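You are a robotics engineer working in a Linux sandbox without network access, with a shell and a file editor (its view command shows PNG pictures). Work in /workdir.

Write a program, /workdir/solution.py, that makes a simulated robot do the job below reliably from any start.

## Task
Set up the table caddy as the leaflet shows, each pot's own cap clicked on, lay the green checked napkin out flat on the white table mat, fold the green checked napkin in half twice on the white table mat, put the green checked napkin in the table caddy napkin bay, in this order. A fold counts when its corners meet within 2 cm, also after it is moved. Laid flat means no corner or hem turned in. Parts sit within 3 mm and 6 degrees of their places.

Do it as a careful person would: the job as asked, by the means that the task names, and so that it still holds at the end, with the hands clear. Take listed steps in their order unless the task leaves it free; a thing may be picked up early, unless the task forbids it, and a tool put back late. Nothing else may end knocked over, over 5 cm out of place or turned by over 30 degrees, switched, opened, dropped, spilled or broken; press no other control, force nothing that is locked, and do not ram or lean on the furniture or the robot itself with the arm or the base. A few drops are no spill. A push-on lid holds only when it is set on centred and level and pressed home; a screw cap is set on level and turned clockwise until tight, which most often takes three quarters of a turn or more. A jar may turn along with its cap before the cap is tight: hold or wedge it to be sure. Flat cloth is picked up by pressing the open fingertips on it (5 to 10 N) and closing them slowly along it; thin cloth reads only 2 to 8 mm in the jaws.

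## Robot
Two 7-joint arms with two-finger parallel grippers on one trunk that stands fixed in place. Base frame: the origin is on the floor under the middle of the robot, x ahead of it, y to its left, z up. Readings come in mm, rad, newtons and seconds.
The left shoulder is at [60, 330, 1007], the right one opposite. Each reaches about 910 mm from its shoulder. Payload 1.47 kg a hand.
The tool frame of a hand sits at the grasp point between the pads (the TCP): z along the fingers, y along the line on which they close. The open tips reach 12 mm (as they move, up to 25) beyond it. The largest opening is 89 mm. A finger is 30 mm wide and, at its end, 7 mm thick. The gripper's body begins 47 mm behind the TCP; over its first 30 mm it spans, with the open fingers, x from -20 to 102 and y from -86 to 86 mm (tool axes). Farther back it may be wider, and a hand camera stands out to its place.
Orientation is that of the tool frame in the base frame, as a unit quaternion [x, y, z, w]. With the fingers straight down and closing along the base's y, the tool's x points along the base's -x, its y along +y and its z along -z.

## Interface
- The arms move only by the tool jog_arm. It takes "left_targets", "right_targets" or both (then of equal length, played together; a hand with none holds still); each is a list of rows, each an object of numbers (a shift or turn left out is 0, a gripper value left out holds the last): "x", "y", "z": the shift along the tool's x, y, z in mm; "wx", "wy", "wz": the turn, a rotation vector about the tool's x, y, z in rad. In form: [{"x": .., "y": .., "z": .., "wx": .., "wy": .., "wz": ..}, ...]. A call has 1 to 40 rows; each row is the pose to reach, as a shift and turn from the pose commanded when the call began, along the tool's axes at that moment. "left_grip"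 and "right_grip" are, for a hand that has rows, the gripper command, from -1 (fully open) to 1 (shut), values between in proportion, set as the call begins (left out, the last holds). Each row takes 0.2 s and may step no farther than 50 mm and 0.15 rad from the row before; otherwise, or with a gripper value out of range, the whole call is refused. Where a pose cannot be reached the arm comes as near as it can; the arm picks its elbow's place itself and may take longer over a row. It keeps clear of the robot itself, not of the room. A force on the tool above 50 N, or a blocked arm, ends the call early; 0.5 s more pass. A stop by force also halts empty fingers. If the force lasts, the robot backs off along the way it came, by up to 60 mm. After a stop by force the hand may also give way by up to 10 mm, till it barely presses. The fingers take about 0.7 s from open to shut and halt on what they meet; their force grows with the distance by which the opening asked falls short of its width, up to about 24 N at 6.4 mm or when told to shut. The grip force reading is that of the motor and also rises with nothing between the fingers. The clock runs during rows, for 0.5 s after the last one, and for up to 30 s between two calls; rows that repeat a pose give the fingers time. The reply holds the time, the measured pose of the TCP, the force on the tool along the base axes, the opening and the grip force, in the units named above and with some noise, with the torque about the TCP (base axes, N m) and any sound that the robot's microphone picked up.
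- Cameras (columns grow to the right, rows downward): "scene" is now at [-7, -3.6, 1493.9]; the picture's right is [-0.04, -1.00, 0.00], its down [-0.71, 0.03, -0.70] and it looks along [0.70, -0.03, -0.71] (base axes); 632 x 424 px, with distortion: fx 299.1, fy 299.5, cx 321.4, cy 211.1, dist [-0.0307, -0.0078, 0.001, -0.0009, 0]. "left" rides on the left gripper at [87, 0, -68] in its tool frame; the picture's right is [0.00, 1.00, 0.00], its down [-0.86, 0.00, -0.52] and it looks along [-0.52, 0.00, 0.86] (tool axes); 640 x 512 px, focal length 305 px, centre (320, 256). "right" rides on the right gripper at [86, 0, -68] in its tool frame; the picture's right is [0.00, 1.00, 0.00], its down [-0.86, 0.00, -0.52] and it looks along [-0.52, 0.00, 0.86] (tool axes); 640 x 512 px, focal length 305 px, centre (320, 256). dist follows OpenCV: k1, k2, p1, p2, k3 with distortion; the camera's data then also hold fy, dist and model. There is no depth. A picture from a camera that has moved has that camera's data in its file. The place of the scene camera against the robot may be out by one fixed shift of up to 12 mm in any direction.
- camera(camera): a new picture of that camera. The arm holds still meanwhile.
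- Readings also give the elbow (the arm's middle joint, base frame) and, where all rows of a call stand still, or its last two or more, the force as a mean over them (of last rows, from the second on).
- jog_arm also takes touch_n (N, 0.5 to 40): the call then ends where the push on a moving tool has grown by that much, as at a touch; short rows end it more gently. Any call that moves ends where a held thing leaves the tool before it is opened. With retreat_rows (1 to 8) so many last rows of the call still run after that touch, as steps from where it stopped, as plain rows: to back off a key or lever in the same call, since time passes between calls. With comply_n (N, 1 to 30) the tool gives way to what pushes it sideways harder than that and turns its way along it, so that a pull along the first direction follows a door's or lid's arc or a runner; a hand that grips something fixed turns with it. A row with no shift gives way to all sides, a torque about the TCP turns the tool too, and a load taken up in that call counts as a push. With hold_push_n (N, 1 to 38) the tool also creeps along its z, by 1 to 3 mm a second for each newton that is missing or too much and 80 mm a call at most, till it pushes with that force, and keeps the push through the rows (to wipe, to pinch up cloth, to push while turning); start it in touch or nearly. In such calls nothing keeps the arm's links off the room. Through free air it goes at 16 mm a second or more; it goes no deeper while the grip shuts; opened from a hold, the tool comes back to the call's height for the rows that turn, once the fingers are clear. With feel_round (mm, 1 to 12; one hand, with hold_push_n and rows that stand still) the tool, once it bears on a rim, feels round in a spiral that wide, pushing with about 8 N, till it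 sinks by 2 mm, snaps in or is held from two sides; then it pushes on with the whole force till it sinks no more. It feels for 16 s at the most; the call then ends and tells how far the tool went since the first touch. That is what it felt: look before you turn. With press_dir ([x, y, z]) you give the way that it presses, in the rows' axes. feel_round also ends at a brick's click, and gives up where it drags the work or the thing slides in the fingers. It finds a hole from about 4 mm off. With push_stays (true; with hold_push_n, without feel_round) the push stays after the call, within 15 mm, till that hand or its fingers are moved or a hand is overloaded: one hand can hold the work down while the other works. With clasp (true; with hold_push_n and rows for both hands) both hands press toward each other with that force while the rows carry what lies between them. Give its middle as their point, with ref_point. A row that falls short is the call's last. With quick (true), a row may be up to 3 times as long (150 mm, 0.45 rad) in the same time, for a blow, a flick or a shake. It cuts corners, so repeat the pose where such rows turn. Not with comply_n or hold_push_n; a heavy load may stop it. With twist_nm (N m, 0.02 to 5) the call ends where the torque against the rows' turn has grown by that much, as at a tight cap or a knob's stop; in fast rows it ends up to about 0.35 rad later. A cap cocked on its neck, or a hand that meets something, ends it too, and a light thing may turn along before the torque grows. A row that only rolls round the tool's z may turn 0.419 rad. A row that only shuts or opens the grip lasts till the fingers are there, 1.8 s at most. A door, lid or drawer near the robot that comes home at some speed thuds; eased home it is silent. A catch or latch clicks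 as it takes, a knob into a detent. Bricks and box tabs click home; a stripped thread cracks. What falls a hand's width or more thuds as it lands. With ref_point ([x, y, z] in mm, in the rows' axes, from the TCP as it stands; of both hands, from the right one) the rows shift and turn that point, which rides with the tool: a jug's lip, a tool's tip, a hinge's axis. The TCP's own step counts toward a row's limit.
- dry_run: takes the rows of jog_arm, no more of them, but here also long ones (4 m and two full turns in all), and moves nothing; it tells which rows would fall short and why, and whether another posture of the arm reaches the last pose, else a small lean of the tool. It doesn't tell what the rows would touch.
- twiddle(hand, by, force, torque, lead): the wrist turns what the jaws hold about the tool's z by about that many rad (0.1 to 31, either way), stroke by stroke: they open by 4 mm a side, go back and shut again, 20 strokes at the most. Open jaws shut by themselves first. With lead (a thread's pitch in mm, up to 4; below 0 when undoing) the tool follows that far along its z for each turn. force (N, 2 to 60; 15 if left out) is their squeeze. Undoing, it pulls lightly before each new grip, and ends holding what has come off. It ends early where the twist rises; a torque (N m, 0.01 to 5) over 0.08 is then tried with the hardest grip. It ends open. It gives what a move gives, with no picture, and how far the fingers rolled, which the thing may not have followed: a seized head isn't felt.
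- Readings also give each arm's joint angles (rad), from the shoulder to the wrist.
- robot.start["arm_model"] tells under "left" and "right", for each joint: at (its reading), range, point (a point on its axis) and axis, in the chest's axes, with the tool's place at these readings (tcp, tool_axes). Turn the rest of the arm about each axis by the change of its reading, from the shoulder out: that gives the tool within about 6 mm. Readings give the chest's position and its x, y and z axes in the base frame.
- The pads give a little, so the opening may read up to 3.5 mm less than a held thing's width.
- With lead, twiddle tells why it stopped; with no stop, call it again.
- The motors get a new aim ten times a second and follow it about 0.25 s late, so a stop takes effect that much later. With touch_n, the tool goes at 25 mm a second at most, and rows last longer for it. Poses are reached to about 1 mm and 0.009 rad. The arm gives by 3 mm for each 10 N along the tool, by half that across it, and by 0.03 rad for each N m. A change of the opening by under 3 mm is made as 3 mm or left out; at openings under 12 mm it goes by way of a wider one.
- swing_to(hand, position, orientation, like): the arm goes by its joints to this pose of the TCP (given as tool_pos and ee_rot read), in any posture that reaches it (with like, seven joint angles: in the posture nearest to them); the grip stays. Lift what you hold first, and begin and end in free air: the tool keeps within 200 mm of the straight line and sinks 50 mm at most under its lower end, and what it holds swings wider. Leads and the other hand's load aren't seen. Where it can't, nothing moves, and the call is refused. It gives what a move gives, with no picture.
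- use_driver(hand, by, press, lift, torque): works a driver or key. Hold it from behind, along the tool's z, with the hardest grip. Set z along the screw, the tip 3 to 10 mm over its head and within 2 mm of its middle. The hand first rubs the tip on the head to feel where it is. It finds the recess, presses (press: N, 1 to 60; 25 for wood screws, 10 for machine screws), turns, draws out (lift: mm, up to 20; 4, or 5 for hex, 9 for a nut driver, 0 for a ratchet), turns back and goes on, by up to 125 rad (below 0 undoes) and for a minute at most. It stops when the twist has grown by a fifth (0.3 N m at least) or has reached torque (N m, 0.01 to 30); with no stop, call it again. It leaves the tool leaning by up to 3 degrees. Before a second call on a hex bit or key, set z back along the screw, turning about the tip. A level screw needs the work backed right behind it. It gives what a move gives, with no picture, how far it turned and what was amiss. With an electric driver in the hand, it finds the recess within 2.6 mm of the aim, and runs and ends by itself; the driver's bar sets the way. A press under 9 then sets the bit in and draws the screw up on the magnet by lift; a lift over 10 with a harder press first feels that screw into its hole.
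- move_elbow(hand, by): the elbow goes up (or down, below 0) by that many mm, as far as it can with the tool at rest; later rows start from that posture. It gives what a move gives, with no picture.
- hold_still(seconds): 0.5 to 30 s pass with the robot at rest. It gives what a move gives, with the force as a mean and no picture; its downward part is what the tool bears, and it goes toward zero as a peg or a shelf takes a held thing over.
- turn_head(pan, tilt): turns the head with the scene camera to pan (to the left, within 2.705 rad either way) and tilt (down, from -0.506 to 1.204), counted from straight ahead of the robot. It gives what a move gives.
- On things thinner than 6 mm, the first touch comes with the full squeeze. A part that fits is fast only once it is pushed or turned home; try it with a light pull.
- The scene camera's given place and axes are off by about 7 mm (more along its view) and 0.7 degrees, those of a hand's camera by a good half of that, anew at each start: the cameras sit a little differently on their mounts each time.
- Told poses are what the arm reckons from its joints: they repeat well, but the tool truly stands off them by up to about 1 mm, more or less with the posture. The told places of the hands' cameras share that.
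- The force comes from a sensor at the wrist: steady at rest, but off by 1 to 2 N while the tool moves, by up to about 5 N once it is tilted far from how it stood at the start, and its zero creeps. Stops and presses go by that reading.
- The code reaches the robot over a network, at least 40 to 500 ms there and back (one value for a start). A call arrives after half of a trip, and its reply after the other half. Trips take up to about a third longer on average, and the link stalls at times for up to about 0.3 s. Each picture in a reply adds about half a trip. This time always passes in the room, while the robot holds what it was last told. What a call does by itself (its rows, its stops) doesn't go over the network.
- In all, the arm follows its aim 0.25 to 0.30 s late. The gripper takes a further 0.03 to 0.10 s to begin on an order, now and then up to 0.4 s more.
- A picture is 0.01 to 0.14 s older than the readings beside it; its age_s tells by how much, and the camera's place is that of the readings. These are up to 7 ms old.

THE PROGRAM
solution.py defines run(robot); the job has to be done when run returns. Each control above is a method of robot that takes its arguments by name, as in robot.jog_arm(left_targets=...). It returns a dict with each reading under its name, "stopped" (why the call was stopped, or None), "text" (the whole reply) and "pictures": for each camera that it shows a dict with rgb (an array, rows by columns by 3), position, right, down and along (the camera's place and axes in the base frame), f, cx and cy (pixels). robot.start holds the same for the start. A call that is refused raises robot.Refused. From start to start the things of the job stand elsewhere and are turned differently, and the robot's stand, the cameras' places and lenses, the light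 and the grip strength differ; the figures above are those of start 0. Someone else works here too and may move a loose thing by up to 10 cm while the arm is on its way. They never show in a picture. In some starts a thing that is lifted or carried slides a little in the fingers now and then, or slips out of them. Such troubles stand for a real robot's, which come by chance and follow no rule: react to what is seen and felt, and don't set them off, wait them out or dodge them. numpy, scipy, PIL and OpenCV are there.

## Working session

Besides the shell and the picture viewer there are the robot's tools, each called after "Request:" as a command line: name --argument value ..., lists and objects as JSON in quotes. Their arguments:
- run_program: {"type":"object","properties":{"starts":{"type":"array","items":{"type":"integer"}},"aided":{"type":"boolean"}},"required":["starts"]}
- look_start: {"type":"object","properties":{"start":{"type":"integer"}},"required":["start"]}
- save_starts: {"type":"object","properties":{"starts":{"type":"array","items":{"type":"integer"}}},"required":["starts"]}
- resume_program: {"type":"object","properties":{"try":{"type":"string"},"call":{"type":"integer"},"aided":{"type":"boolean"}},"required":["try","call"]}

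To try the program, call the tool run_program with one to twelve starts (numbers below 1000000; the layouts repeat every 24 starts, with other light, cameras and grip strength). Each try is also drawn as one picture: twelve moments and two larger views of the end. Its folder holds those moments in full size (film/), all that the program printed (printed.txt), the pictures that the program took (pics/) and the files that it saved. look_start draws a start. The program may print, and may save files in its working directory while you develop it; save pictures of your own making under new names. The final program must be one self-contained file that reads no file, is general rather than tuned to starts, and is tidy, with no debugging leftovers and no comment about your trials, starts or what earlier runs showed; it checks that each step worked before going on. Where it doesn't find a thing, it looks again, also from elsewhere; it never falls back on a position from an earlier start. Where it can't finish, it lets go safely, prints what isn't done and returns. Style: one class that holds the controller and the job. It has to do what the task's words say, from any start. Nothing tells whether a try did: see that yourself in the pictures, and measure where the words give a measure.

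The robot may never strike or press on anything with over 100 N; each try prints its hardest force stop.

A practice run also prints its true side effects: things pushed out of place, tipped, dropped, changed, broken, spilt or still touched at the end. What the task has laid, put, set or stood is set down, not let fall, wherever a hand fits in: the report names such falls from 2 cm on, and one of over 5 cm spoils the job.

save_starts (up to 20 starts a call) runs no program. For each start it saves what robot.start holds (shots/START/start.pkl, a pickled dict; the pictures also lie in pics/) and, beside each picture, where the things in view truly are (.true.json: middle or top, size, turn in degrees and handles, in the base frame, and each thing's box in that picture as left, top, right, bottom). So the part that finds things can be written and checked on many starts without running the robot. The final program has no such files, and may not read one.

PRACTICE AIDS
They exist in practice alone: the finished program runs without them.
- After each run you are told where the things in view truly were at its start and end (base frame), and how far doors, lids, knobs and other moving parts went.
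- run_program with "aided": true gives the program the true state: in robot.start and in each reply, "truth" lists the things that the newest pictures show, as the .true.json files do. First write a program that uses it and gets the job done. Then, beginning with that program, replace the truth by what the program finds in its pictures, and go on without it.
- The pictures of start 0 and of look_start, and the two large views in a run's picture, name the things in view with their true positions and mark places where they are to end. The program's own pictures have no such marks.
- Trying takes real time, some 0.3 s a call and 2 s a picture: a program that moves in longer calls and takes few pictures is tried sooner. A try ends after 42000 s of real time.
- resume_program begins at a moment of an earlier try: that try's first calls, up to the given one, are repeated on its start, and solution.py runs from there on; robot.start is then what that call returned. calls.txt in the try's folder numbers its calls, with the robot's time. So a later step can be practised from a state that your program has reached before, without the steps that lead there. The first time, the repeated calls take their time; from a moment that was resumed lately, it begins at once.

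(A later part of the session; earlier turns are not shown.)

```bash
cd /workdir && cat src/e_cloth_sight.py src/f_cloth_hands.py
```

```text
    # ------------------------------------------------------------------ finding the mat and the napkin

    def look_down(self, place):
        """A picture from over a place, or from as near to it as the right hand gets."""
        view = self.view_from(np.r_[np.clip(place, (560, -250), (700, 130)), 1130], 45)
        try:
            self.move({RIGHT: [view]}, WIDE, span=618)
        except RuntimeError:
            self.swing(RIGHT, view)
        return self.look()

    def find_mat(self):
        """Find the middle of the mat and, before it, the table's front edge."""
        for place in ((660, 80), (700, -40), (600, 130)):
            pic = self.look_down(place)
            plan, shown = self.plan_view(pic, pic['log'], TABLE)
            red, green, blue = np.moveaxis(plan, 2, 0)
            shown &= green < red + 0.1
            wood, bright = np.percentile((blue - red)[shown], 20), np.percentile(green[shown], 90)
            white = (blue - red > wood + 0.3) & (green > bright - 0.45)
            size = int(MAT / CELL) | 1
            fits = cv2.blur((white - 0.5) * shown, (size, size), borderType=cv2.BORDER_CONSTANT)
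            mat = GRID.reshape(-1, 2)[fits.argmax()]
            x, y = np.arange(-100, -12, 0.5) + mat[0] - MAT / 2, np.arange(-MAT / 2, MAT / 2, 4) + mat[1]
            points = np.stack(np.meshgrid(x, y, TABLE), -1)[:, :, 0]
            points = points[self.in_view(pic, points).all(1)]
            if fits.max() > 0.25 and len(points) > 10:
                steps = np.diff(gaussian_filter1d(self.sample(pic['log'], self.project(pic, points)), 2, axis=1), axis=1)
                self.mat, self.edge = mat, x[np.median(np.linalg.norm(steps, axis=2), axis=0).argmax()] + 0.25
                return
        raise RuntimeError('the mat was not found')

    def green_outline(self, pic):
        """The rim of the largest green patch, anticlockwise, and the share of it that is hidden; or None."""
        plan, shown = self.plan_view(pic, pic['log'][..., 1] - pic['log'][..., 0], TABLE + 3)
        cap = self.slot(COLOURS.index('green'), 'cap') + 7 * UP
        behind = pic['eye'] + (cap - pic['eye']) * (TABLE - pic['eye'][2]) / (cap[2] - pic['eye'][2])
        for spot in np.linspace(cap, behind, 4):
            plan[np.linalg.norm(GRID - spot[:2], axis=2) < 26] = 0
        shown &= GRID[..., 0] > self.edge - 30
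        if np.sum(shown & (plan > 0.12)) < 500:
            return None
        green = shown & (plan > np.percentile(plan[shown & (plan > 0.12)], 75) - 0.24)
        green = cv2.morphologyEx(green.astype(np.uint8), cv2.MORPH_OPEN, np.ones((3, 3)))
        green = cv2.morphologyEx(green, cv2.MORPH_CLOSE, cv2.getStructuringElement(cv2.MORPH_ELLIPSE, (13, 13)))
        rim = max(cv2.findContours(green, cv2.RETR_EXTERNAL, cv2.CHAIN_APPROX_NONE)[0], key=cv2.contourArea)
        if cv2.contourArea(rim) * CELL ** 2 < 0.06 * NAPKIN ** 2:
            return None
        rows, columns = rim[:, 0, 1], rim[:, 0, 0]
        return GRID[rows, columns], 1 - cv2.erode(shown.astype(np.uint8), np.ones((5, 5)))[rows, columns].mean()

    def see_napkin(self, place):
        """A picture of the whole napkin and its outline; looks from elsewhere if it isn't at the place."""
        others = [self.mat, self.mat + (0, 200), self.mat - (150, 0), self.bay()]
        best = None
        while True:
            pic = self.look_down(np.subtract(place, (20, 15)))
            found = self.green_outline(pic)
            if found and (best is None or found[1] < best[2]):
                first, best = best is None, (pic, *found)
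                if first and found[1] > 0.2:
                    place = found[0].mean(0)
                    continue
            if best:
                return best[:2]
            if not others:
                raise RuntimeError('the napkin was not found')
            place = others.pop(0)

    @staticmethod
    def inner_point(outline):
        """A point well inside an outline."""
        middles = (outline + np.roll(outline, len(outline) // 2, axis=0))[::4] / 2
        return max(middles, key=lambda point: cv2.pointPolygonTest(outline.astype(np.float32), tuple(point), True))

    @staticmethod
    def walk(outline, start, distance):
        """The point of an outline that far from its point near start, anticlockwise if above 0."""
        ahead = np.roll(outline, -np.argmin(np.linalg.norm(outline - start, axis=1)), axis=0)[::1 if distance > 0 else -1]
        return ahead[np.argmax(np.linalg.norm(ahead - start, axis=1) >= abs(distance))]

    def tips(self, outline):
        """The outline's tips as (place, direction they point in), the most promising first."""
        middle, found = outline.mean(0), []
        for tip in cv2.convexHull(outline.astype(np.float32))[:, 0].astype(float):
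            out = tip - (self.walk(outline, tip, 45) + self.walk(outline, tip, -45)) / 2
            found.append((np.linalg.norm(out) + 0.1 * gap(tip, middle) + 8 * unit(out)[0], tip, heading(out)))
        found.sort(key=lambda entry: -entry[0])
        return [(tip, way) for i, (_, tip, way) in enumerate(found) if all(gap(tip, other) > 40 for _, other, _ in found[:i])]

    @staticmethod
    def extremes(outline):
        """An outline's outermost points: near and far, each left and right."""
        return outline[(outline @ np.array([[-1, -1, 1, 1], [1, -1, 1, -1]])).argmax(0)].reshape(2, 2, 2)

    def has_stripe(self, pic, hem, outward):
        """Whether a pale stripe of the check runs along outside the green at these points."""
        offsets = np.arange(-42, 14.)
        points = hem[:, None] + offsets[:, None] * outward
        colours = np.median(self.sample(pic['log'], self.project(pic, np.dstack([points, np.full(points.shape[:2], TABLE + 2)]))), axis=0)
        stripe, band, beyond = colours[colours[offsets < -5, 0].argmax()], colours[offsets == 5][0], colours[-1]
        return np.abs(band - stripe).max() < min(0.17, np.abs(band - beyond).max())

    def corners(self, pic, outline):
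        """A four-cornered outline's near and far corners, each left and right, and how far each is cut off."""
        box = cv2.boxPoints(cv2.minAreaRect(outline.astype(np.float32))).astype(float)
        box = box[np.argsort([heading(corner - box.mean(0)) for corner in box])]
        lines = []
        for a, b in zip(box, np.roll(box, -1, axis=0)):
            length, along = gap(a, b), unit(b - a)
            outward = np.array([along[1], -along[0]])
            s, d = (outline - a) @ along, (outline - a) @ outward
            steps = np.arange(22, length - 21, 3.)
            depth = median_filter([d[np.abs(s - step) < 2.5].max() for step in steps], 7) + CELL / 2
            stripe = STRIPE * self.has_stripe(pic, a + steps[:, None] * along + depth[:, None] * outward, outward)
            for end in (steps < 80, steps > length - 80):
                slope, offset = np.polyfit(steps[end], depth[end], 1)
                normal = unit(outward - slope * along)
                lines.append((*normal, normal @ (a + offset * outward), stripe))
        pairs = np.roll(lines, 1, axis=0).reshape(4, 2, 4)
        green, whole = (np.linalg.solve(pairs[..., :2], pairs[..., 2:3] + k * pairs[..., 3:])[..., 0] for k in (0, 1))
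        cut = np.linalg.norm(green[:, None] - outline, axis=2).min(1)
        return whole[[[3, 0], [2, 1]],], cut[[[3, 0], [2, 1]],]

    def inspect(self, place, width, length, slack=40, cut=40):
        """Find the corners of the napkin, which has to lie there as such a rectangle. Returns the picture and outline."""
        pic, outline = self.see_napkin(place)
        short, long = sorted(cv2.minAreaRect(outline.astype(np.float32))[1])
        if short > 0.7 * HALF and cv2.contourArea(outline.astype(np.float32)) > 0.7 * short * long:
            self.napkin, cuts = self.corners(pic, outline)
            widths, lengths = (np.linalg.norm(np.diff(self.napkin, axis=axis), axis=2) for axis in (1, 0))
            if max(np.abs(widths - width).max(), np.abs(lengths - length).max()) < slack and cuts.max() < cut:
                return pic, outline
        raise RuntimeError('the napkin does not lie as it should')

    def check_fold(self, pic, outline, z, longest, cut):
        """Check by the folded napkin's whole rim, pale stripes included, that no layer stands out or is tucked in."""
        plan, shown = self.plan_view(pic, pic['log'][..., 1] - pic['log'][..., 0], z)
        green = cv2.fillPoly(np.zeros(plan.shape, np.uint8), [np.rint((outline - GRID[0, 0]) / CELL).astype(np.int32)[:, ::-1]], 1)
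        beyond = cv2.distanceTransform(1 - green, cv2.DIST_L2, 3) * CELL
        ground, stripe = np.median(plan[shown & (beyond > 14) & (beyond < 22)]), np.percentile(plan[green > 0], 12)
        whole = green | ((plan > (ground + stripe) / 2) & (beyond < 16))
        whole = cv2.morphologyEx(cv2.morphologyEx(whole, cv2.MORPH_CLOSE, np.ones((5, 5))), cv2.MORPH_OPEN, np.ones((3, 3)))
        rim = max(cv2.findContours(whole, cv2.RETR_EXTERNAL, cv2.CHAIN_APPROX_NONE)[0], key=cv2.contourArea)
        rim = rim[:, 0].astype(np.float32) * CELL
        box = cv2.minAreaRect(rim)
        cuts = np.linalg.norm(cv2.boxPoints(box)[:, None] - rim, axis=2).min(1)
        if abs(min(box[1]) - HALF - 3) > 11 or max(box[1]) > longest or cuts.max() > cut:
            raise RuntimeError("the folded napkin's corners do not meet")

    # ------------------------------------------------------------------ handling cloth

    @staticmethod
    def standing(xy, yaw, lean):
        """The pose that stands the fingertips on the table."""
        q = pose(xy, TABLE + 1, yaw, lean)
        return raised(q, np.abs(attitude(q).as_matrix()[2, :2]) @ (15, 7))

    def leans(self, hand, xy, way):
        """The leans along a given way with which the fingers reach a place on the table, the least first."""
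        return [lean for lean in sorted(range(-25, 58), key=abs)
                if self.posture(hand, self.standing(xy, way, lean * toward(way)))[0] < 614]

    def least_lean(self, hand, xy, way):
        leans = self.leans(hand, xy, way)
        if not leans or xy[0] < self.edge + 5:
            raise RuntimeError('the napkin is out of reach')
        return leans[0]

    def hover(self, spots, opening):
        self.move({h: [raised(q, 85), raised(q, 14)] for h, q in spots.items()}, opening, span=640)

    def press_on(self, hands, force):
        """Stand the hands' fingertips on the cloth under them. Returns the options that keep up the push."""
        for hand in hands:
            self.shift({hand: -40 * UP}, touch_n=3.5)
        push = {'hold_push_n': force, 'press_dir': unit(np.mean([self.press_down(h) for h in hands], axis=0)).tolist()}
        self.shift({h: 0 * UP for h in hands}, 3, **push)
        return push

    def pinch(self, spots, opening=44):
        """Pinch up the cloth at each hand's (place, yaw), in a ridge along that yaw."""
        poses = {}
        for hand, (xy, yaw) in spots.items():
            outward = heading(xy - SHOULDER[hand][:2])
            yaw = outward + np.clip(wrap(yaw - outward), -150, 150)
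            poses[hand] = self.standing(xy, yaw, self.least_lean(hand, xy, yaw) * toward(yaw))
        self.hover(poses, opening)
        for hand in spots:
            self.shift({hand: 0 * UP}, grip=0, **self.press_on([hand], 7))
        self.shift({h: 25 * UP for h in spots}, 2, 0)
        self.check_cloth(spots)

    def holds_cloth(self, hand):
        return 0.8 <= self.width(hand) < 22

    def check_cloth(self, hands):
        if not all(self.holds_cloth(hand) for hand in hands):
            raise RuntimeError('the napkin is not in the fingers')

    def drag(self, paths):
        """Slide the cloth over the table under the fingertips."""
        self.hover({h: path[0] for h, path in paths.items()}, 0)
        push = self.press_on(paths, 6)
        paths = {h: [raised(q, self.at(h)[2] - path[0][2]) for q in path[1:]] for h, path in paths.items()}
        self.move(paths, step=14, span=None, **push)
        self.rise(paths, TABLE + 85)

    def slide(self, ends, way, yaws):
        """Slide the cloth from one place to another under each hand, the fingers leaning a given way."""
        lean = max(self.least_lean(h, xy, way) for h in ends for xy in ends[h]) * toward(way)
        self.drag({h: [self.standing(xy, yaws[h], lean) for xy in ends[h]] for h in ends})

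    @staticmethod
    def abreast(x, y, z, apart, yaws):
        """Poses for both hands side by side."""
        return [pose((x, y + SIDE[hand] * apart / 2), z, yaw) for hand, yaw in zip(HANDS, yaws)]

    def carry_cloth(self, pairs, step=48, span=605):
        """Take both hands, with the cloth in them, through pairs of poses."""
        self.move(dict(zip(HANDS, zip(*pairs))), step=step, span=span)
        self.check_cloth(HANDS)

    def stretch(self, most):
        """Draw the hands apart till the cloth is taut. Returns how far apart they are then."""
        between = self.at(LEFT)[:3] - self.at(RIGHT)[:3]
        each = (most - np.linalg.norm(between)) / 2
        self.shift({h: SIDE[h] * each * unit(between) for h in HANDS}, int(each / 5), touch_n=3)
        self.check_cloth(HANDS)
        return gap(self.at(LEFT), self.at(RIGHT))

    def slanted(self, hand, place, tilt, splay, yaw, turn=0):
        """A pose whose pads keep a hem level and along y, the fingers tipped forward and splayed left; then turned."""
        return self.pose_of(hand, np.array(place, float), Rotation.from_euler('xyz', [splay, -tilt, turn], degrees=True)
                            * Rotation.from_euler('xz', [180, yaw], degrees=True))

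    def scoop(self, places):
        """Take the hem that hangs over the table's edge by its faces, with each hand at its (y, splay, yaw)."""
        lower_tip = np.array(LOWER_TIP) + (self.edge, TABLE)
        paths = {}
        for hand, (y, splay, yaw) in sorted(places.items(), reverse=True):
            tips = lower_tip + SCOOP_OPENING / 2 * toward(SCOOP_TILT) + (4 - splay / 4) * toward(SCOOP_TILT - 90)
            paths[hand] = [self.slanted(hand, (x, y, z), SCOOP_TILT, splay, yaw) for x, z in tips]
            self.swing(hand, raised(paths[hand][0], 70), SCOOP_POSTURE[hand] + [0.6 + SIDE[hand] * np.radians(yaw)])
        self.move({h: path[:1] for h, path in paths.items()}, SCOOP_OPENING, span=None)
        self.move({h: path[1:] for h, path in paths.items()}, step=12, span=None)
        self.shift({h: 0 * UP for h in places}, grip=0)
        self.check_cloth(places)

    def heap_on_mat(self, hand):
        """Lower the cloth that hangs from one hand onto the mat and let go of it."""
        x, y = self.mat - (60, 0)
        self.move({hand: [pose(self.at(hand), 1150, self.at(hand)[3]), pose((x, y), 1150, 60), pose((x, y + 90), 785, 60)]})
        self.withdraw(hand)
```

```bash
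cd /workdir && cat src/g_napkin.py src/z_job.py
```

```text
    # ------------------------------------------------------------------ laying the napkin flat

    def lane(self):
        """The y of the flat napkin's middle: as near the mat's as the caddy leaves room for."""
        middle, inward = self.caddy
        side = max((middle + depth * toward(inward) + 107 * toward(inward + 90))[1] for depth in (-40, 242))
        return max(self.mat[1] + 5, side + HALF + 12)

    def take_tip(self, tips, outline):
        """Lift the napkin with the left hand by the first tip that it reaches, else by an inner point."""
        inner = self.inner_point(outline)
        spots = [(tip - 20 * toward(way), way - 30) for tip, way in tips] + [(inner, heading(inner - SHOULDER[LEFT][:2]))]
        self.park(RIGHT)
        for xy, yaw in spots:
            if xy[0] > self.edge + 20 and 0 < xy[1] < 430 and self.leans(LEFT, xy, yaw):
                self.pinch({LEFT: (xy, yaw)})
                return self.move({LEFT: [pose(xy - 45 * toward(yaw + 30), 900, self.at(LEFT)[3])]})
        raise RuntimeError('the napkin is out of reach')

    def trail(self, twist):
        """Trail the napkin from the left hand over the mat, like a kite. Returns its outline and its tail."""
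        x, y = self.mat - (75, 0)
        self.move({LEFT: [pose((x, y + dy), z, yaw + twist) for dy, z, yaw in
                          ((-150, 1180, 65), (-120, 1140, 65), (20, 1080, 65), (295, 770, 60))]})
        self.check_cloth([LEFT])
        _, outline = self.see_napkin(self.mat + (-55, 35))
        return outline, outline[np.linalg.norm(outline - self.at(LEFT)[:2], axis=1).argmax()]

    def open_out(self, outline, tail):
        """Hold the kite's far hem too and lay the napkin down away from the robot, which bares a second corner."""
        along = unit(self.walk(outline, tail, 90) - self.walk(outline, tail, 20))
        self.pinch({RIGHT: (self.walk(outline, tail, 88) + 15 * toward(heading(along) + 90), heading(along))}, 50)
        y, yaws = self.mat[1] + 60, (30, 10)
        self.carry_cloth([[moved(self.at(h), (-15, 0, 120)) for h in HANDS], self.abreast(610, y, 1050, 290, yaws)])
        apart = self.stretch(420) - 8
        self.carry_cloth([self.abreast(self.edge + dx, y + dy, z, apart, yaws) for dx, dy, z in
                          ((-25, 0, 1010), (-25, 0, 950), (95, 0, 890), (275, 10, 805), (325, 10, 795))], 38)
        self.move({RIGHT: [moved(self.at(RIGHT), (-25, -10, 60))]}, 60, wait=1)

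    def take_second_corner(self):
        _, outline = self.see_napkin(self.mat + (-25, 15))
        corner = outline[outline[:, 0].argmin()]
        if abs(gap(corner, self.at(LEFT)) - 300) > 80:
            raise RuntimeError('no second corner is bare')
        hem = heading(self.walk(outline, corner, -110) - self.walk(outline, corner, -20))
        self.pinch({RIGHT: (corner + 12 * toward(hem) + 23 * toward(hem - 90), hem)})
        self.hold_up({LEFT: (-60, -20, 150), RIGHT: (20, -60, 150)})

    def hold_up(self, lifts):
        """Lift the napkin by two corners and check by the hem between them that they are neighbours."""
        self.carry_cloth([[moved(self.at(h), lifts[h]) for h in HANDS], self.abreast(700, self.lane() + 25, 1085, 260, (90, 90))])
        if not 270 < self.stretch(350) < 340:
            raise RuntimeError('the napkin is not held by two neighbouring corners')

    def take_two_corners(self, outline):
        """Work a crumpled or folded napkin into both hands. The tail of a kite is always a corner."""
        tips, twists = self.tips(outline), []
        for _ in range(8):
            if not self.holds_cloth(LEFT):
                self.take_tip(tips, outline)
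                twists = [0, -12, 12, 0]
            outline, tail = self.trail(twists.pop(0))
            length = gap(tail, self.at(LEFT))
            try:
                if length > NAPKIN + 7:
                    self.open_out(outline, tail)
                    return self.take_second_corner()
            except RuntimeError as trouble:
                if not (self.holds_cloth(LEFT) and twists):
                    raise
                print('Trouble:', trouble)
            if length > NAPKIN - 33 and twists:
                self.withdraw(RIGHT)
                self.move({LEFT: [pose(self.mat + (-75, 150), 1120, 65)]})
            else:
                self.withdraw(LEFT)
                tips = sorted(self.tips(outline), key=lambda tip: gap(tip[0], tail))
        raise RuntimeError('the napkin would not open')

    def take_near_corners(self, outline):
        """Lift a napkin that lies open, but not flat, by its near corners."""
        near, far = self.extremes(outline)
        across = unit(near[0] - near[1])
        self.pinch({h: (near[i] + 28 * unit(far[i] - near[i]) - 18 * SIDE[h] * across, heading(across))
                    for i, h in enumerate(HANDS)})
        self.hold_up({h: (40, 0, 150) for h in HANDS})

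    def lay_toward_robot(self):
        """Lay the napkin down from two held corners and let these hang off the table's edge, where they straighten."""
        apart = gap(self.at(LEFT), self.at(RIGHT)) - 5

        def poses(*way):
            return [self.abreast(self.edge + dx, self.lane() + np.interp(dx, (0, 300), (-4, 25)), z, apart, (90, 90))
                    for dx, z in way]

        self.carry_cloth(poses((375, 1070), (372, 1052)), 25)
        self.carry_cloth(poses((255, 1000), (20, 775), (-10, 756)), 35)
        self.move(dict(zip(HANDS, zip(*poses((-38, 765), (-33, 830), (92, 900))))), 36, 30, wait=1)
        self.park(LEFT)

    def pull_onto_mat(self):
        far = self.extremes(self.see_napkin((self.edge + 150, self.lane()))[1])[1]
        if gap(*far) < HALF:
            raise RuntimeError('the napkin did not spread')
        across = unit(far[0] - far[1])
        ahead = toward(heading(across) - 90)
        goal = np.array([self.mat[0] - MAT / 2 + NAPKIN - 17, self.lane() + PULL_ASIDE])
        half = gap(*far) / 2 - 22.5
        self.slide({h: (corner - 24 * (ahead + SIDE[h] * across), goal + (0, SIDE[h] * half))
                    for h, corner in zip(HANDS, far)}, 14, {h: 14 for h in HANDS})
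        self.park(LEFT)

    def lay_flat(self):
        """Lift the napkin by two corners, from wherever it lies, and lay it out on the mat."""
        if self.mat is None:
            self.find_mat()
        _, outline = self.see_napkin(self.mat + (0, 200))
        inner = self.inner_point(outline)
        if inner[1] < 0:
            self.pinch({RIGHT: (inner, heading(inner - SHOULDER[RIGHT][:2]))})
            self.heap_on_mat(RIGHT)
            _, outline = self.see_napkin(self.mat)
        if cv2.contourArea(outline.astype(np.float32)) > 0.7 * NAPKIN ** 2 and self.relays < 2:
            self.relays += 1
            self.take_near_corners(outline)
        else:
            self.relays = 0
            self.take_two_corners(outline)
        self.lay_toward_robot()
        self.pull_onto_mat()
        self.inspect((self.mat[0], self.lane()), NAPKIN, NAPKIN, 18, 8.5)
        if np.abs(self.napkin - self.mat).max() > MAT / 2 + 20:
            raise RuntimeError('the napkin is not on the mat')

    # ------------------------------------------------------------------ folding it and putting it away

    def fold_once(self):
        """Lift the napkin by the middles of its sides, so that it hangs doubled, and lay it down so."""
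        sides = self.napkin.mean(0)
        across = unit(sides[0] - sides[1])
        self.pinch({h: (side - 20 * SIDE[h] * across + (1.3 + SIDE[h] * FOLD_SLANT, 0), heading(across))
                    for h, side in zip(HANDS, sides)})
        apart = gap(self.at(LEFT), self.at(RIGHT))

        def poses(*way):
            return [[moved(q, (0, 0, 0, 0, lean)) for q in self.abreast(self.mat[0] + dx, self.lane() + 10, z, apart, (90, 90))]
                    for dx, z, lean in way]

        self.carry_cloth([[raised(self.at(h), 150) for h in HANDS]]
                         + poses((65, 915, 0), (55, 880, 0), (-55, 790, 30), (-145, 750, 30)), 28, 625)
        self.move(dict(zip(HANDS, zip(*poses((-180, 775, 30), (-185, 830, 30), (-115, 900, 0))))), 30, 25, wait=1)
        self.park(LEFT)

    def turn_strip(self, y):
        """Slide the once folded napkin round till its right end points at the robot."""
        left, right = self.napkin.mean(0)
        start, goal = (left + right) / 2, np.array([self.edge + HALF + 25, y])
        half, way = gap(left, right) / 2 - 32, heading(left - right)
        paths = {LEFT: [], RIGHT: []}
        for share in np.linspace(0, 1, 10):
            middle = start + (goal - start) * (min(share * 4, 1), share) + (0, 35 * np.sin(np.pi * share))
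            yaw = way * (1 - share)
            for hand, lean in ((LEFT, min(77 * share, 35) * toward(yaw)), (RIGHT, (0, 25))):
                paths[hand].append(self.standing(middle + SIDE[hand] * half * toward(yaw), yaw, lean))
        self.drag(paths)
        self.park(LEFT)

    def hang_over_edge(self, y):
        """Slide the strip till its near end hangs a little over the table's edge, square to it."""
        near, far = self.napkin
        across = unit(near[0] - near[1])
        half = gap(*near) / 2 - 22
        self.slide({h: (near[i] + 42 * unit(far[i] - near[i]) - 22 * SIDE[h] * across,
                        (self.edge - OVERHANG + 42, y + SIDE[h] * half)) for i, h in enumerate(HANDS)},
                   0, {h: SIDE[h] * 90 for h in HANDS})
        self.park(LEFT)

    def fold_again(self):
        """Carry the strip's near corners, which hang over the table's edge, onto the far ones."""
        near, far = self.napkin
        styles = {h: (SPLAY[h], SIDE[h] * 90) for h in HANDS}
        self.scoop({h: (near[i][1] - 17 * SIDE[h], *styles[h]) for i, h in enumerate(HANDS)})
        ends = {h: np.array([far[i][0] - TAB_FALL, self.at(h)[1] + far[1][1] - near[1][1], TABLE + 20]) for i, h in enumerate(HANDS)}
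        tilt = next((t for t in range(10, SCOOP_TILT) if all(
            self.posture(h, self.slanted(h, ends[h] + (12, 0, 0), t, *styles[h]))[0] < 622 for h in HANDS)), SCOOP_TILT)
        paths = {h: [self.slanted(h, ends[h] + (self.at(h)[:3] - ends[h]) * (1 - share, 1 - share, 0) + height * UP,
                                  SCOOP_TILT + (tilt - SCOOP_TILT) * min(share / 0.6, 1), *styles[h])
                     for share, height in ((0.12, 40), (0.36, 110), (0.54, 112), (0.88, 36), (1, 0))] for h in HANDS}
        self.move(paths, step=22, span=None)
        self.check_cloth(HANDS)
        self.move({h: [moved(paths[h][-1], shift) for shift in ((8, 0, 10), (12, 0, 45), (-30, 0, 110))] for h in HANDS},
                  24, 20, None, wait=2)
        self.park(LEFT)

    def turn_packet(self, y):
        """Slide the twice folded napkin round till the two creases at its left side hang over the table's edge."""
        near, far = self.napkin[:, 0]
        way = heading(far - near)
        start = (near + far) / 2 + HALF / 2 * toward(way - 90)
        goal = np.array([self.edge + HALF / 2 + 60, y])
        lean = self.least_lean(RIGHT, start + 42 * toward(way + 90), 60) * toward(60)
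        path = []
        for share in np.linspace(0, 1, 7):
            yaw = way + (90 - way) * share
            path.append(self.standing(start + (goal - start) * share + (HALF / 2 - 42) * toward(yaw + 90), yaw,
                                      lean + ((0, 20) - lean) * share))
        self.drag({RIGHT: path + [self.standing((self.edge - SIDE_OVERHANG + 42, y), 90, (0, 20))]})

    def slide_packet(self, y):
        """Slide the twice folded napkin till its near side hangs over the table's edge."""
        near = self.napkin[0]
        grasp = near.mean(0) + 42 * toward(heading(near[0] - near[1]) - 90)
        self.slide({RIGHT: (grasp, (self.edge - SIDE_OVERHANG + 42, y))}, 0, {RIGHT: -90})

    def lift_folded(self):
        """Slide the twice folded napkin to the table's edge and lift it there by its creases."""
        y = self.lane() - 35
        (self.slide_packet if self.turned else self.turn_packet)(y)
        self.turned = True
        self.inspect((self.edge + 80, y), HALF, HALF)
        self.scoop({RIGHT: (self.napkin[..., 1].mean(), SPLAY[RIGHT], 90)})
        self.move({RIGHT: self.crease_path((58, 832, 25), (123, 927, 0))}, step=25, span=635)

    def crease_path(self, *way):
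        """Poses for the hand that holds the crease, each by its distance from the table's edge, height and tilt."""
        return [self.slanted(RIGHT, (self.edge + dx, self.at(RIGHT)[1], z), tilt, SPLAY[RIGHT], 90) for dx, z, tilt in way]

    def settle_fold(self):
        """Let the twice folded napkin hang from its crease, which evens its layers, and lay it back."""
        self.lift_folded()
        self.move({RIGHT: self.crease_path((255, 920, 25), (240, 882, 28), (150, 825, 38), (70, 763, 45))}, step=25, span=635)
        self.move({RIGHT: self.crease_path((45, 785, 45), (35, 870, 40))}, 30, 25, 635, wait=2)

    def fold_twice(self):
        y, self.turned = self.lane() - 35, False
        self.fold_once()
        self.inspect((self.mat[0] - 70, self.lane()), NAPKIN, HALF, 16, 18)
        self.turn_strip(y)
        self.inspect((self.edge + 190, y), HALF, NAPKIN)
        self.hang_over_edge(y)
        self.inspect((self.edge + 150, y), HALF, NAPKIN)
        self.fold_again()
        try:
            self.check_fold(*self.inspect((self.edge + 200, y), HALF, HALF), TABLE + 5, HALF + 7, 15)
        except RuntimeError as trouble:
            print('Trouble:', trouble)
            self.inspect((self.edge + 200, y), HALF, HALF)
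            self.settle_fold()
            self.check_fold(*self.inspect((self.edge + 130, y), HALF, HALF), TABLE + 5, HALF + 10, 16)

    def over_bay(self, offset, z, tilt):
        """The right hand's pose that far left of the bay's middle, with the crease that it holds along the bay's side."""
        inward = self.caddy[1]
        return self.slanted(RIGHT, np.r_[self.bay() + offset * toward(inward + 90), z], -tilt, SPLAY[RIGHT], 90, inward - 90)

    def put_in_bay(self):
        """Trail the folded napkin by its crease over the caddy's side into the bay."""
        self.lift_folded()
        for offset, back in ((160, 115), (160, 200), (250, 115), (40, 30), (-150, 115)):
            self.move({RIGHT: [moved(self.over_bay(offset, 1000, 0), -back * toward(self.caddy[1]))]}, step=25, span=635)
            pic = self.look()
            if self.track_caddy(pic, 2) or self.find_caddy([pic], 3):
                break
        else:
            raise RuntimeError('the caddy was not found')
        self.move({RIGHT: [self.over_bay(*way) for way in ((240, 975, 20), (270, 925, 25), (250, 895, 25), (170, 860, 25),
                                                           (90, 815, 28), (20, 790, 28), (-56, 768, 28))]}, step=25, span=635)
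        self.check_cloth([RIGHT])
        self.move({RIGHT: [self.over_bay(-68, 795, 28), self.over_bay(-72, 880, 28)]}, 30, 25, 635, wait=2)
        pic, outline = self.inspect(self.bay(), HALF, HALF)
        self.check_fold(pic, outline, FLOOR + 6, HALF + 18, 14.5)
        if not (self.track_caddy(pic, 2) or self.find_caddy([pic], 3)):
            self.survey()
        sides = np.array([toward(self.caddy[1]), toward(self.caddy[1] + 90)])
        if np.abs((outline - self.bay()) @ sides.T).max() > BAY / 2 + 4:
            raise RuntimeError('the napkin is not inside its bay')

    # ------------------------------------------------------------------ the job

    def let_go(self):
        """Set down what the hands hold and take them clear."""
        if self.carried and self.width(RIGHT) > 10:
            taken = self.carried[1]
            self.rise([RIGHT], 860)
            self.move({RIGHT: [pose(taken, 860, taken[3], taken[4:]), raised(taken, 18)]}, span=None)
            self.shift({RIGHT: -30 * UP}, 8, touch_n=4)
        self.carried = None
        for hand, other in (HANDS, HANDS[::-1]):
            if self.holds_cloth(hand) and self.at(hand)[2] > TABLE + 70:
                self.withdraw(other)
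                self.heap_on_mat(hand)
        self.shift({h: 0 * UP for h in HANDS}, grip=58)
        self.rise(HANDS, 880)
        self.park(LEFT)

    def attempt(self, step, tries, *args):
        """Do a step; if it goes wrong, let go and start it over from a new look."""
        troubles = []
        while len(troubles) < tries and sum('not found' in trouble for trouble in troubles) < 2:
            try:
                if troubles:
                    self.let_go()
                return step(*args)
            except RuntimeError as trouble:
                print('Trouble:', trouble)
                troubles.append(str(trouble))
        raise RuntimeError('giving up')

    def set_up_caddy(self):
        self.park(LEFT)
        self.swing(RIGHT, self.view_from((660, -340, 1060), -70))
        self.attempt(self.survey, 2)
        if ('pot', 'white') in self.parts and ('pot', 'green') in self.parts:
            self.board_yaw = np.clip(heading(self.parts['pot', 'green'] - self.parts['pot', 'white']), -25, 25)
        for step in (self.put_pot, self.put_cap):
            for colour in COLOURS:
                self.attempt(step, 7, colour)
        self.park(RIGHT)

    def do_napkin(self):
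        """Spread, fold and put away the napkin; whatever goes wrong, it is spread anew."""
        self.done = 1
        for step in (self.lay_flat, self.fold_twice, self.put_in_bay):
            step()
            self.done += 1

    def run(self):
        try:
            self.set_up_caddy()
            self.attempt(self.do_napkin, 8)
        except RuntimeError:
            print('Not done:', ', '.join(STEPS[self.done:]))
            with suppress(RuntimeError):
                self.attempt(self.let_go, 2)
        else:
            print('Done.')


def run(robot):
    CaddyJob(robot).run()
```

```bash
cd /workdir && cat src/c_sight.py
```

```text
    # ------------------------------------------------------------------ sight

    def look(self):
        """A picture from the right hand's camera, with the log of its colours and the hand's state."""
        told = self.call('camera', camera=RIGHT)['pictures'][RIGHT]
        return self.remounted({
            'told': np.array([told[k] for k in ('position', 'right', 'down', 'along')], float),
            'lens': np.array([[told['f'], 0, told['cx']], [0, told.get('fy', told['f']), told['cy']], [0, 0, 1]]),
            'dist': np.array(told.get('dist', np.zeros(5)), float),
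            'log': np.log(cv2.GaussianBlur(told['rgb'].astype(np.float32), (0, 0), 0.7) + 12),
            'hand': self.frame(RIGHT), 'opening': self.width(RIGHT)}, self.mount)

    @staticmethod
    def remounted(pic, mount):
        """The picture with its camera's place corrected by a shift and a turn (as a shift at 300 mm)."""
        axes = pic['told'][1:]
        return {**pic, 'eye': pic['told'][0] + mount[:3] @ axes,
                'axes': Rotation.from_rotvec(mount[3:] / 300).as_matrix() @ axes}

    @staticmethod
    def view_from(eye, yaw, lean=31):
        """The pose that puts the camera at a place; with the full lean it looks straight down."""
        q = pose(eye, eye[2], yaw, lean * toward(yaw))
        return moved(q, -attitude(q).apply(CAMERA))

    @staticmethod
    def project(pic, points):
        seen = (points - pic['eye']) @ pic['axes'].T
        x, y = (np.clip(seen[..., i] / np.maximum(seen[..., 2], 1), -2, 2) for i in (0, 1))
        k1, k2, p1, p2, k3 = pic['dist']
        r = x * x + y * y
        bent = np.stack([x * k + 2 * p1 * x * y + p2 * (r + 2 * x * x), y * k + p1 * (r + 2 * y * y) + 2 * p2 * x * y], -1)
        return bent * pic['lens'].diagonal()[:2] + pic['lens'][:2, 2]

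    @staticmethod
    def rays(pic, pixels):
        flat = cv2.undistortPoints(np.asarray(pixels, float)[:, None], pic['lens'], pic['dist'])[:, 0]
        return flat @ pic['axes'][:2] + pic['axes'][2]

    @staticmethod
    def sample(image, pixels):
        pixels = np.asarray(pixels, np.float32)
        values = cv2.remap(image, pixels.reshape(-1, pixels.shape[-2], 2), None, cv2.INTER_LINEAR,
                           borderMode=cv2.BORDER_REPLICATE)
        return values.reshape(pixels.shape[:-1] + image.shape[2:])

    def in_view(self, pic, points):
        """Which points lie in the picture and are not behind the hand's own fingers."""
        pixels = self.project(pic, points)
        rows, columns = pic['log'].shape[:2]
        clear = (pixels > 2).all(-1) & (pixels < [columns - 3, 0.91 * rows]).all(-1)
        tcp, turn = pic['hand']
        eye, way = (pic['eye'] - tcp) @ turn.as_matrix(), (points - pic['eye']) @ turn.as_matrix()
        for face in (17, 6, -6, -17):
            _, across, along = np.moveaxis(eye + way * (face - eye[0]) / np.minimum(way[..., :1], -1e-3), -1, 0)
            beside = np.abs(across) - pic['opening'] / 2
            clear &= ~((along < TIP) & (beside > -1.5) & (beside < 12 + 0.8 * (TIP - along)))
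        return clear

    def plan_view(self, pic, image, z):
        """The image laid on the table grid at a height, and which of the grid the picture shows."""
        points = np.dstack([GRID, np.full(GRID.shape[:2], z)])
        return self.sample(image, self.project(pic, points)), self.in_view(pic, points)

    @staticmethod
    def tint(pic, colour, bright=0.05):
        """How much each pixel has a part's colour, from 0 to 1; white is brighter than the picture by so much."""
        red, green, blue = np.moveaxis(pic['log'], 2, 0)
        if colour == 'white':
            share = np.minimum((blue - np.median(blue) - bright) / 0.2, (blue - red + 0.5) / 0.15)
        else:
            share = (red - green - 0.45) / 0.15 if colour == 'red' else (green - red - 0.02) / 0.12
        return np.clip(share, 0, 1).astype(np.float32)

    @staticmethod
    def ring_mean(plan, inner, outer):
        size = int(outer / CELL) + 1
        radius = np.hypot(*np.mgrid[-size:size + 1, -size:size + 1]) * CELL
        kernel = ((radius >= inner) & (radius <= outer)).astype(np.float32)
        return cv2.filter2D(plan.astype(np.float32), -1, kernel / kernel.sum())

    def top_map(self, pics, kind, colour, foot):
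        """For each place, how well such a thing's top fits there in all pictures that show the place."""
        z, maps = foot + SHAPES[kind][-1][0][1], []
        for pic in pics:
            if kind == 'well':
                plan, shown = self.plan_view(pic, pic['log'][..., 1], z)
                fits = np.minimum(2 * (self.ring_mean(plan, 20, 25) - self.ring_mean(plan, 10, 17)), 1)
            else:
                plan, shown = self.plan_view(pic, self.tint(pic, colour, 0.35), z)
                filled = cv2.morphologyEx(plan, cv2.MORPH_CLOSE, np.ones((13, 13)))
                fits = self.ring_mean(filled, 0, 14) - 0.7 * self.ring_mean(plan, 19, 24)
            maps.append(np.where(self.ring_mean(shown, 0, 18) > 0.8, fits, 9))
        views = np.sum(np.array(maps) < 9, axis=0)
        weight = np.select([views == 0, views < min(2, len(pics))], [0, 0.3 if kind == 'pot' else 0.8], 1)
        return (np.maximum(np.min(maps, axis=0), 0) * weight).astype(np.float32)

    def outline(self, pic, kind, foot, axis):
        """Pixels along a round thing's edges (of a tipped pot, its silhouette), and their outward normals."""
        shapes, pieces, silhouette = SHAPES[kind], [], kind == 'pot' and axis is not UP
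        for piece in shapes[:-1] + ([] if silhouette else [shapes[-1] if axis @ (pic['eye'] - foot) > 0 else shapes[0][:1]]):
            rings = np.vstack([radius * CIRCLE + z * UP for radius, z in piece])
            hull = cv2.convexHull(self.project(pic, foot + tipped(axis).apply(rings)).astype(np.float32))[:, 0]
            sides = np.roll(hull, -1, axis=0) - hull
            ends = np.r_[0, np.cumsum(np.linalg.norm(sides, axis=1))]
            walked = np.arange(0, ends[-1], 2.5)
            side = np.searchsorted(ends, walked, 'right') - 1
            along = sides[side] / np.diff(ends)[side, None]
            pieces.append(np.stack([hull[side] + along * (walked - ends[side])[:, None], along[:, ::-1] * [1, -1]], 1))
        seen = []
        for i, piece in enumerate(pieces):
            for edge, outward in (p.transpose(1, 0, 2) for p in pieces[i + 1:] + pieces[:i * silhouette]):
                piece = piece[(piece[:, 0] @ outward.T - (edge * outward).sum(1) > -1).any(1)]
            seen.append(piece)
        return np.vstack(seen).transpose(1, 0, 2)

    def fit(self, pic, kind, foot, reach, rise=0., axis=UP):
        """Move a thing's outline onto the picture's edges. Returns its foot and the edges' support."""
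        guess = foot = np.array(foot, float)
        for scale in (1, 0.4, 0.12):
            if not self.in_view(pic, foot + axis * SHAPES[kind][-1][0][1] + 12 * CIRCLE).any():
                return foot, 0.
            pixels, normals = self.outline(pic, kind, foot, axis)
            sight = foot + 0.7 * SHAPES[kind][0][-1][1] * axis - pic['eye']
            depth = sight @ pic['axes'][2]
            points = pic['eye'] + self.rays(pic, pixels) * depth
            shown = self.in_view(pic, points)
            if shown.mean() < 0.5:
                return foot, 0.
            pixels, normals, points = pixels[shown], normals[shown], points[shown]
            slopes = np.array([((self.project(pic, points + way) - pixels) * normals).sum(1) for way in np.eye(3)])
            steps = np.linspace(-scale, scale, 15)
            shifts = np.stack(np.meshgrid(steps * reach, steps * reach, steps * rise if rise else 0), -1).reshape(-1, 3)
            shifts[:, :2] += shifts[:, 2:] * sight[:2] / sight[2]
            offsets = shifts @ slopes
            line = np.arange(offsets.min() - 1, offsets.max() + 1, 0.25)
            half = max(0.7, reach * scale * pic['lens'][0, 0] / depth / 7)
            outer, inner = (self.sample(pic['log'], pixels[:, None] + (line + d)[:, None] * normals[:, None])
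                            for d in (half, -half))
            contrast = np.linalg.norm(outer - inner, axis=2)
            edges = contrast / (contrast + 0.3)
            support = edges[np.arange(len(pixels)), np.rint((offsets - line[0]) * 4).astype(int)].mean(1)
            best = np.argmax(support - 0.005 * np.linalg.norm(foot + shifts - guess, axis=1))
            foot = foot + shifts[best]
        return foot, support[best]

    def match(self, pic, kind, colour, foot, reach, rise=0.):
        """The foot of such a thing near a place, and by how much the picture bears it out."""
        foot, support = self.fit(pic, kind, foot, reach, rise)
        top = foot + SHAPES[kind][-1][0][1] * UP

        def ring(image, radius):
            return self.sample(image, self.project(pic, top + radius * CIRCLE)).mean()

        if kind == 'well':
            likely = ring(pic['log'][..., 1], 22) - ring(pic['log'][..., 1], 15) > 0.2
        else:
            likely = ring(self.tint(pic, colour), 13.3) > 0.3
        return foot, max(support - 0.27, 0) if likely else 0

    def confirm(self, pic, kind, colour, foot, reach=7., rise=0.):
        """The thing's exact foot if the picture shows it near there, else None."""
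        foot, merit = self.match(pic, kind, colour, foot, reach, rise)
        return foot if merit else None

    def shows_hollow(self, pics, middle, axis):
        """Whether a cap that lies so has the bright rim round its hollow at its foot."""
        votes = 0
        for pic in pics:
            facing = axis @ unit(middle - pic['eye'])
            rings = np.array([middle + tipped(axis).apply(r * CIRCLE - 7 * np.sign(facing) * UP) for r in range(10, 18)])
            shade = self.sample(pic['log'], self.project(pic, rings)).mean((1, 2))
            votes += facing * (np.max(shade - np.minimum.accumulate(shade)) - 0.05)
        return votes > 0

    def lie(self, pics, kind, colour, place):
        """How a part near a place lies: its middle and its axis from foot to top. None if it is not there."""
        def tried(middle, axis, reach):
            half = WAIST[kind] * axis
            feet, supports = zip(*(self.fit(pic, kind, middle - half, reach, axis=axis) for pic in pics))
            across = [np.eye(3) - np.outer(*[unit(foot + half - pic['eye'])] * 2) for pic, foot in zip(pics, feet)]
            met = np.linalg.solve(sum(across), sum(a @ (foot + half) for a, foot in zip(across, feet)))
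            miss = np.mean([np.linalg.norm(a @ (foot + half - met)) for a, foot in zip(across, feet)])
            return np.mean(supports) - 0.01 * miss - (kind == 'pot' and axis[2] < -0.5), met, axis

        def best(fits, count):
            return sorted(fits, key=lambda fit: -fit[0])[:count]

        fits = best([tried(place, np.r_[np.sqrt(1 - z * z) * toward(137.5 * i), z], 14)
                     for i, z in enumerate(np.linspace(1, -1, 100))], 5)
        fits = [tried(middle, sign * axis, 6) for _, middle, axis in fits for sign in (1, -1)]
        for step, count in ((0.22, 10), (0.14, 6), (0.08, 4), (0.04, 2)):
            fits = [best([tried(middle, unit(tipped(axis).apply(UP + step * way)), 4) for way in [0, *CIRCLE[::8]]], 1)[0]
                    for _, middle, axis in best(fits, count)]
        support, middle, axis = best(fits, 1)[0]
        if kind == 'cap' and not self.shows_hollow(pics, middle, axis):
            axis = -axis
        ring = middle + tipped(axis).apply(13 * CIRCLE)
        tinted = np.mean([self.sample(self.tint(pic, colour, -0.5), self.project(pic, ring)) for pic in pics])
        return (middle, axis) if support > 0.3 and tinted > 0.5 and middle[2] > TABLE else None

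    def hole_heading(self, pic, colour, foot):
        """The direction from a cap's middle to its hole, or to one of its ring of holes."""
        count, distance = CAP_HOLES[colour]
        ring = np.c_[toward(np.arange(360.)).T, np.zeros(360)]
        points = foot + 14 * UP + (distance + np.linspace(-1, 1, 5))[:, None, None] * ring
        shade = self.sample(pic['log'].mean(2), self.project(pic, points)).mean(0).reshape(count, -1).mean(0)
        return float(np.argmin(gaussian_filter1d(shade, 6, mode='wrap') - gaussian_filter1d(shade, 25, mode='wrap')))
```

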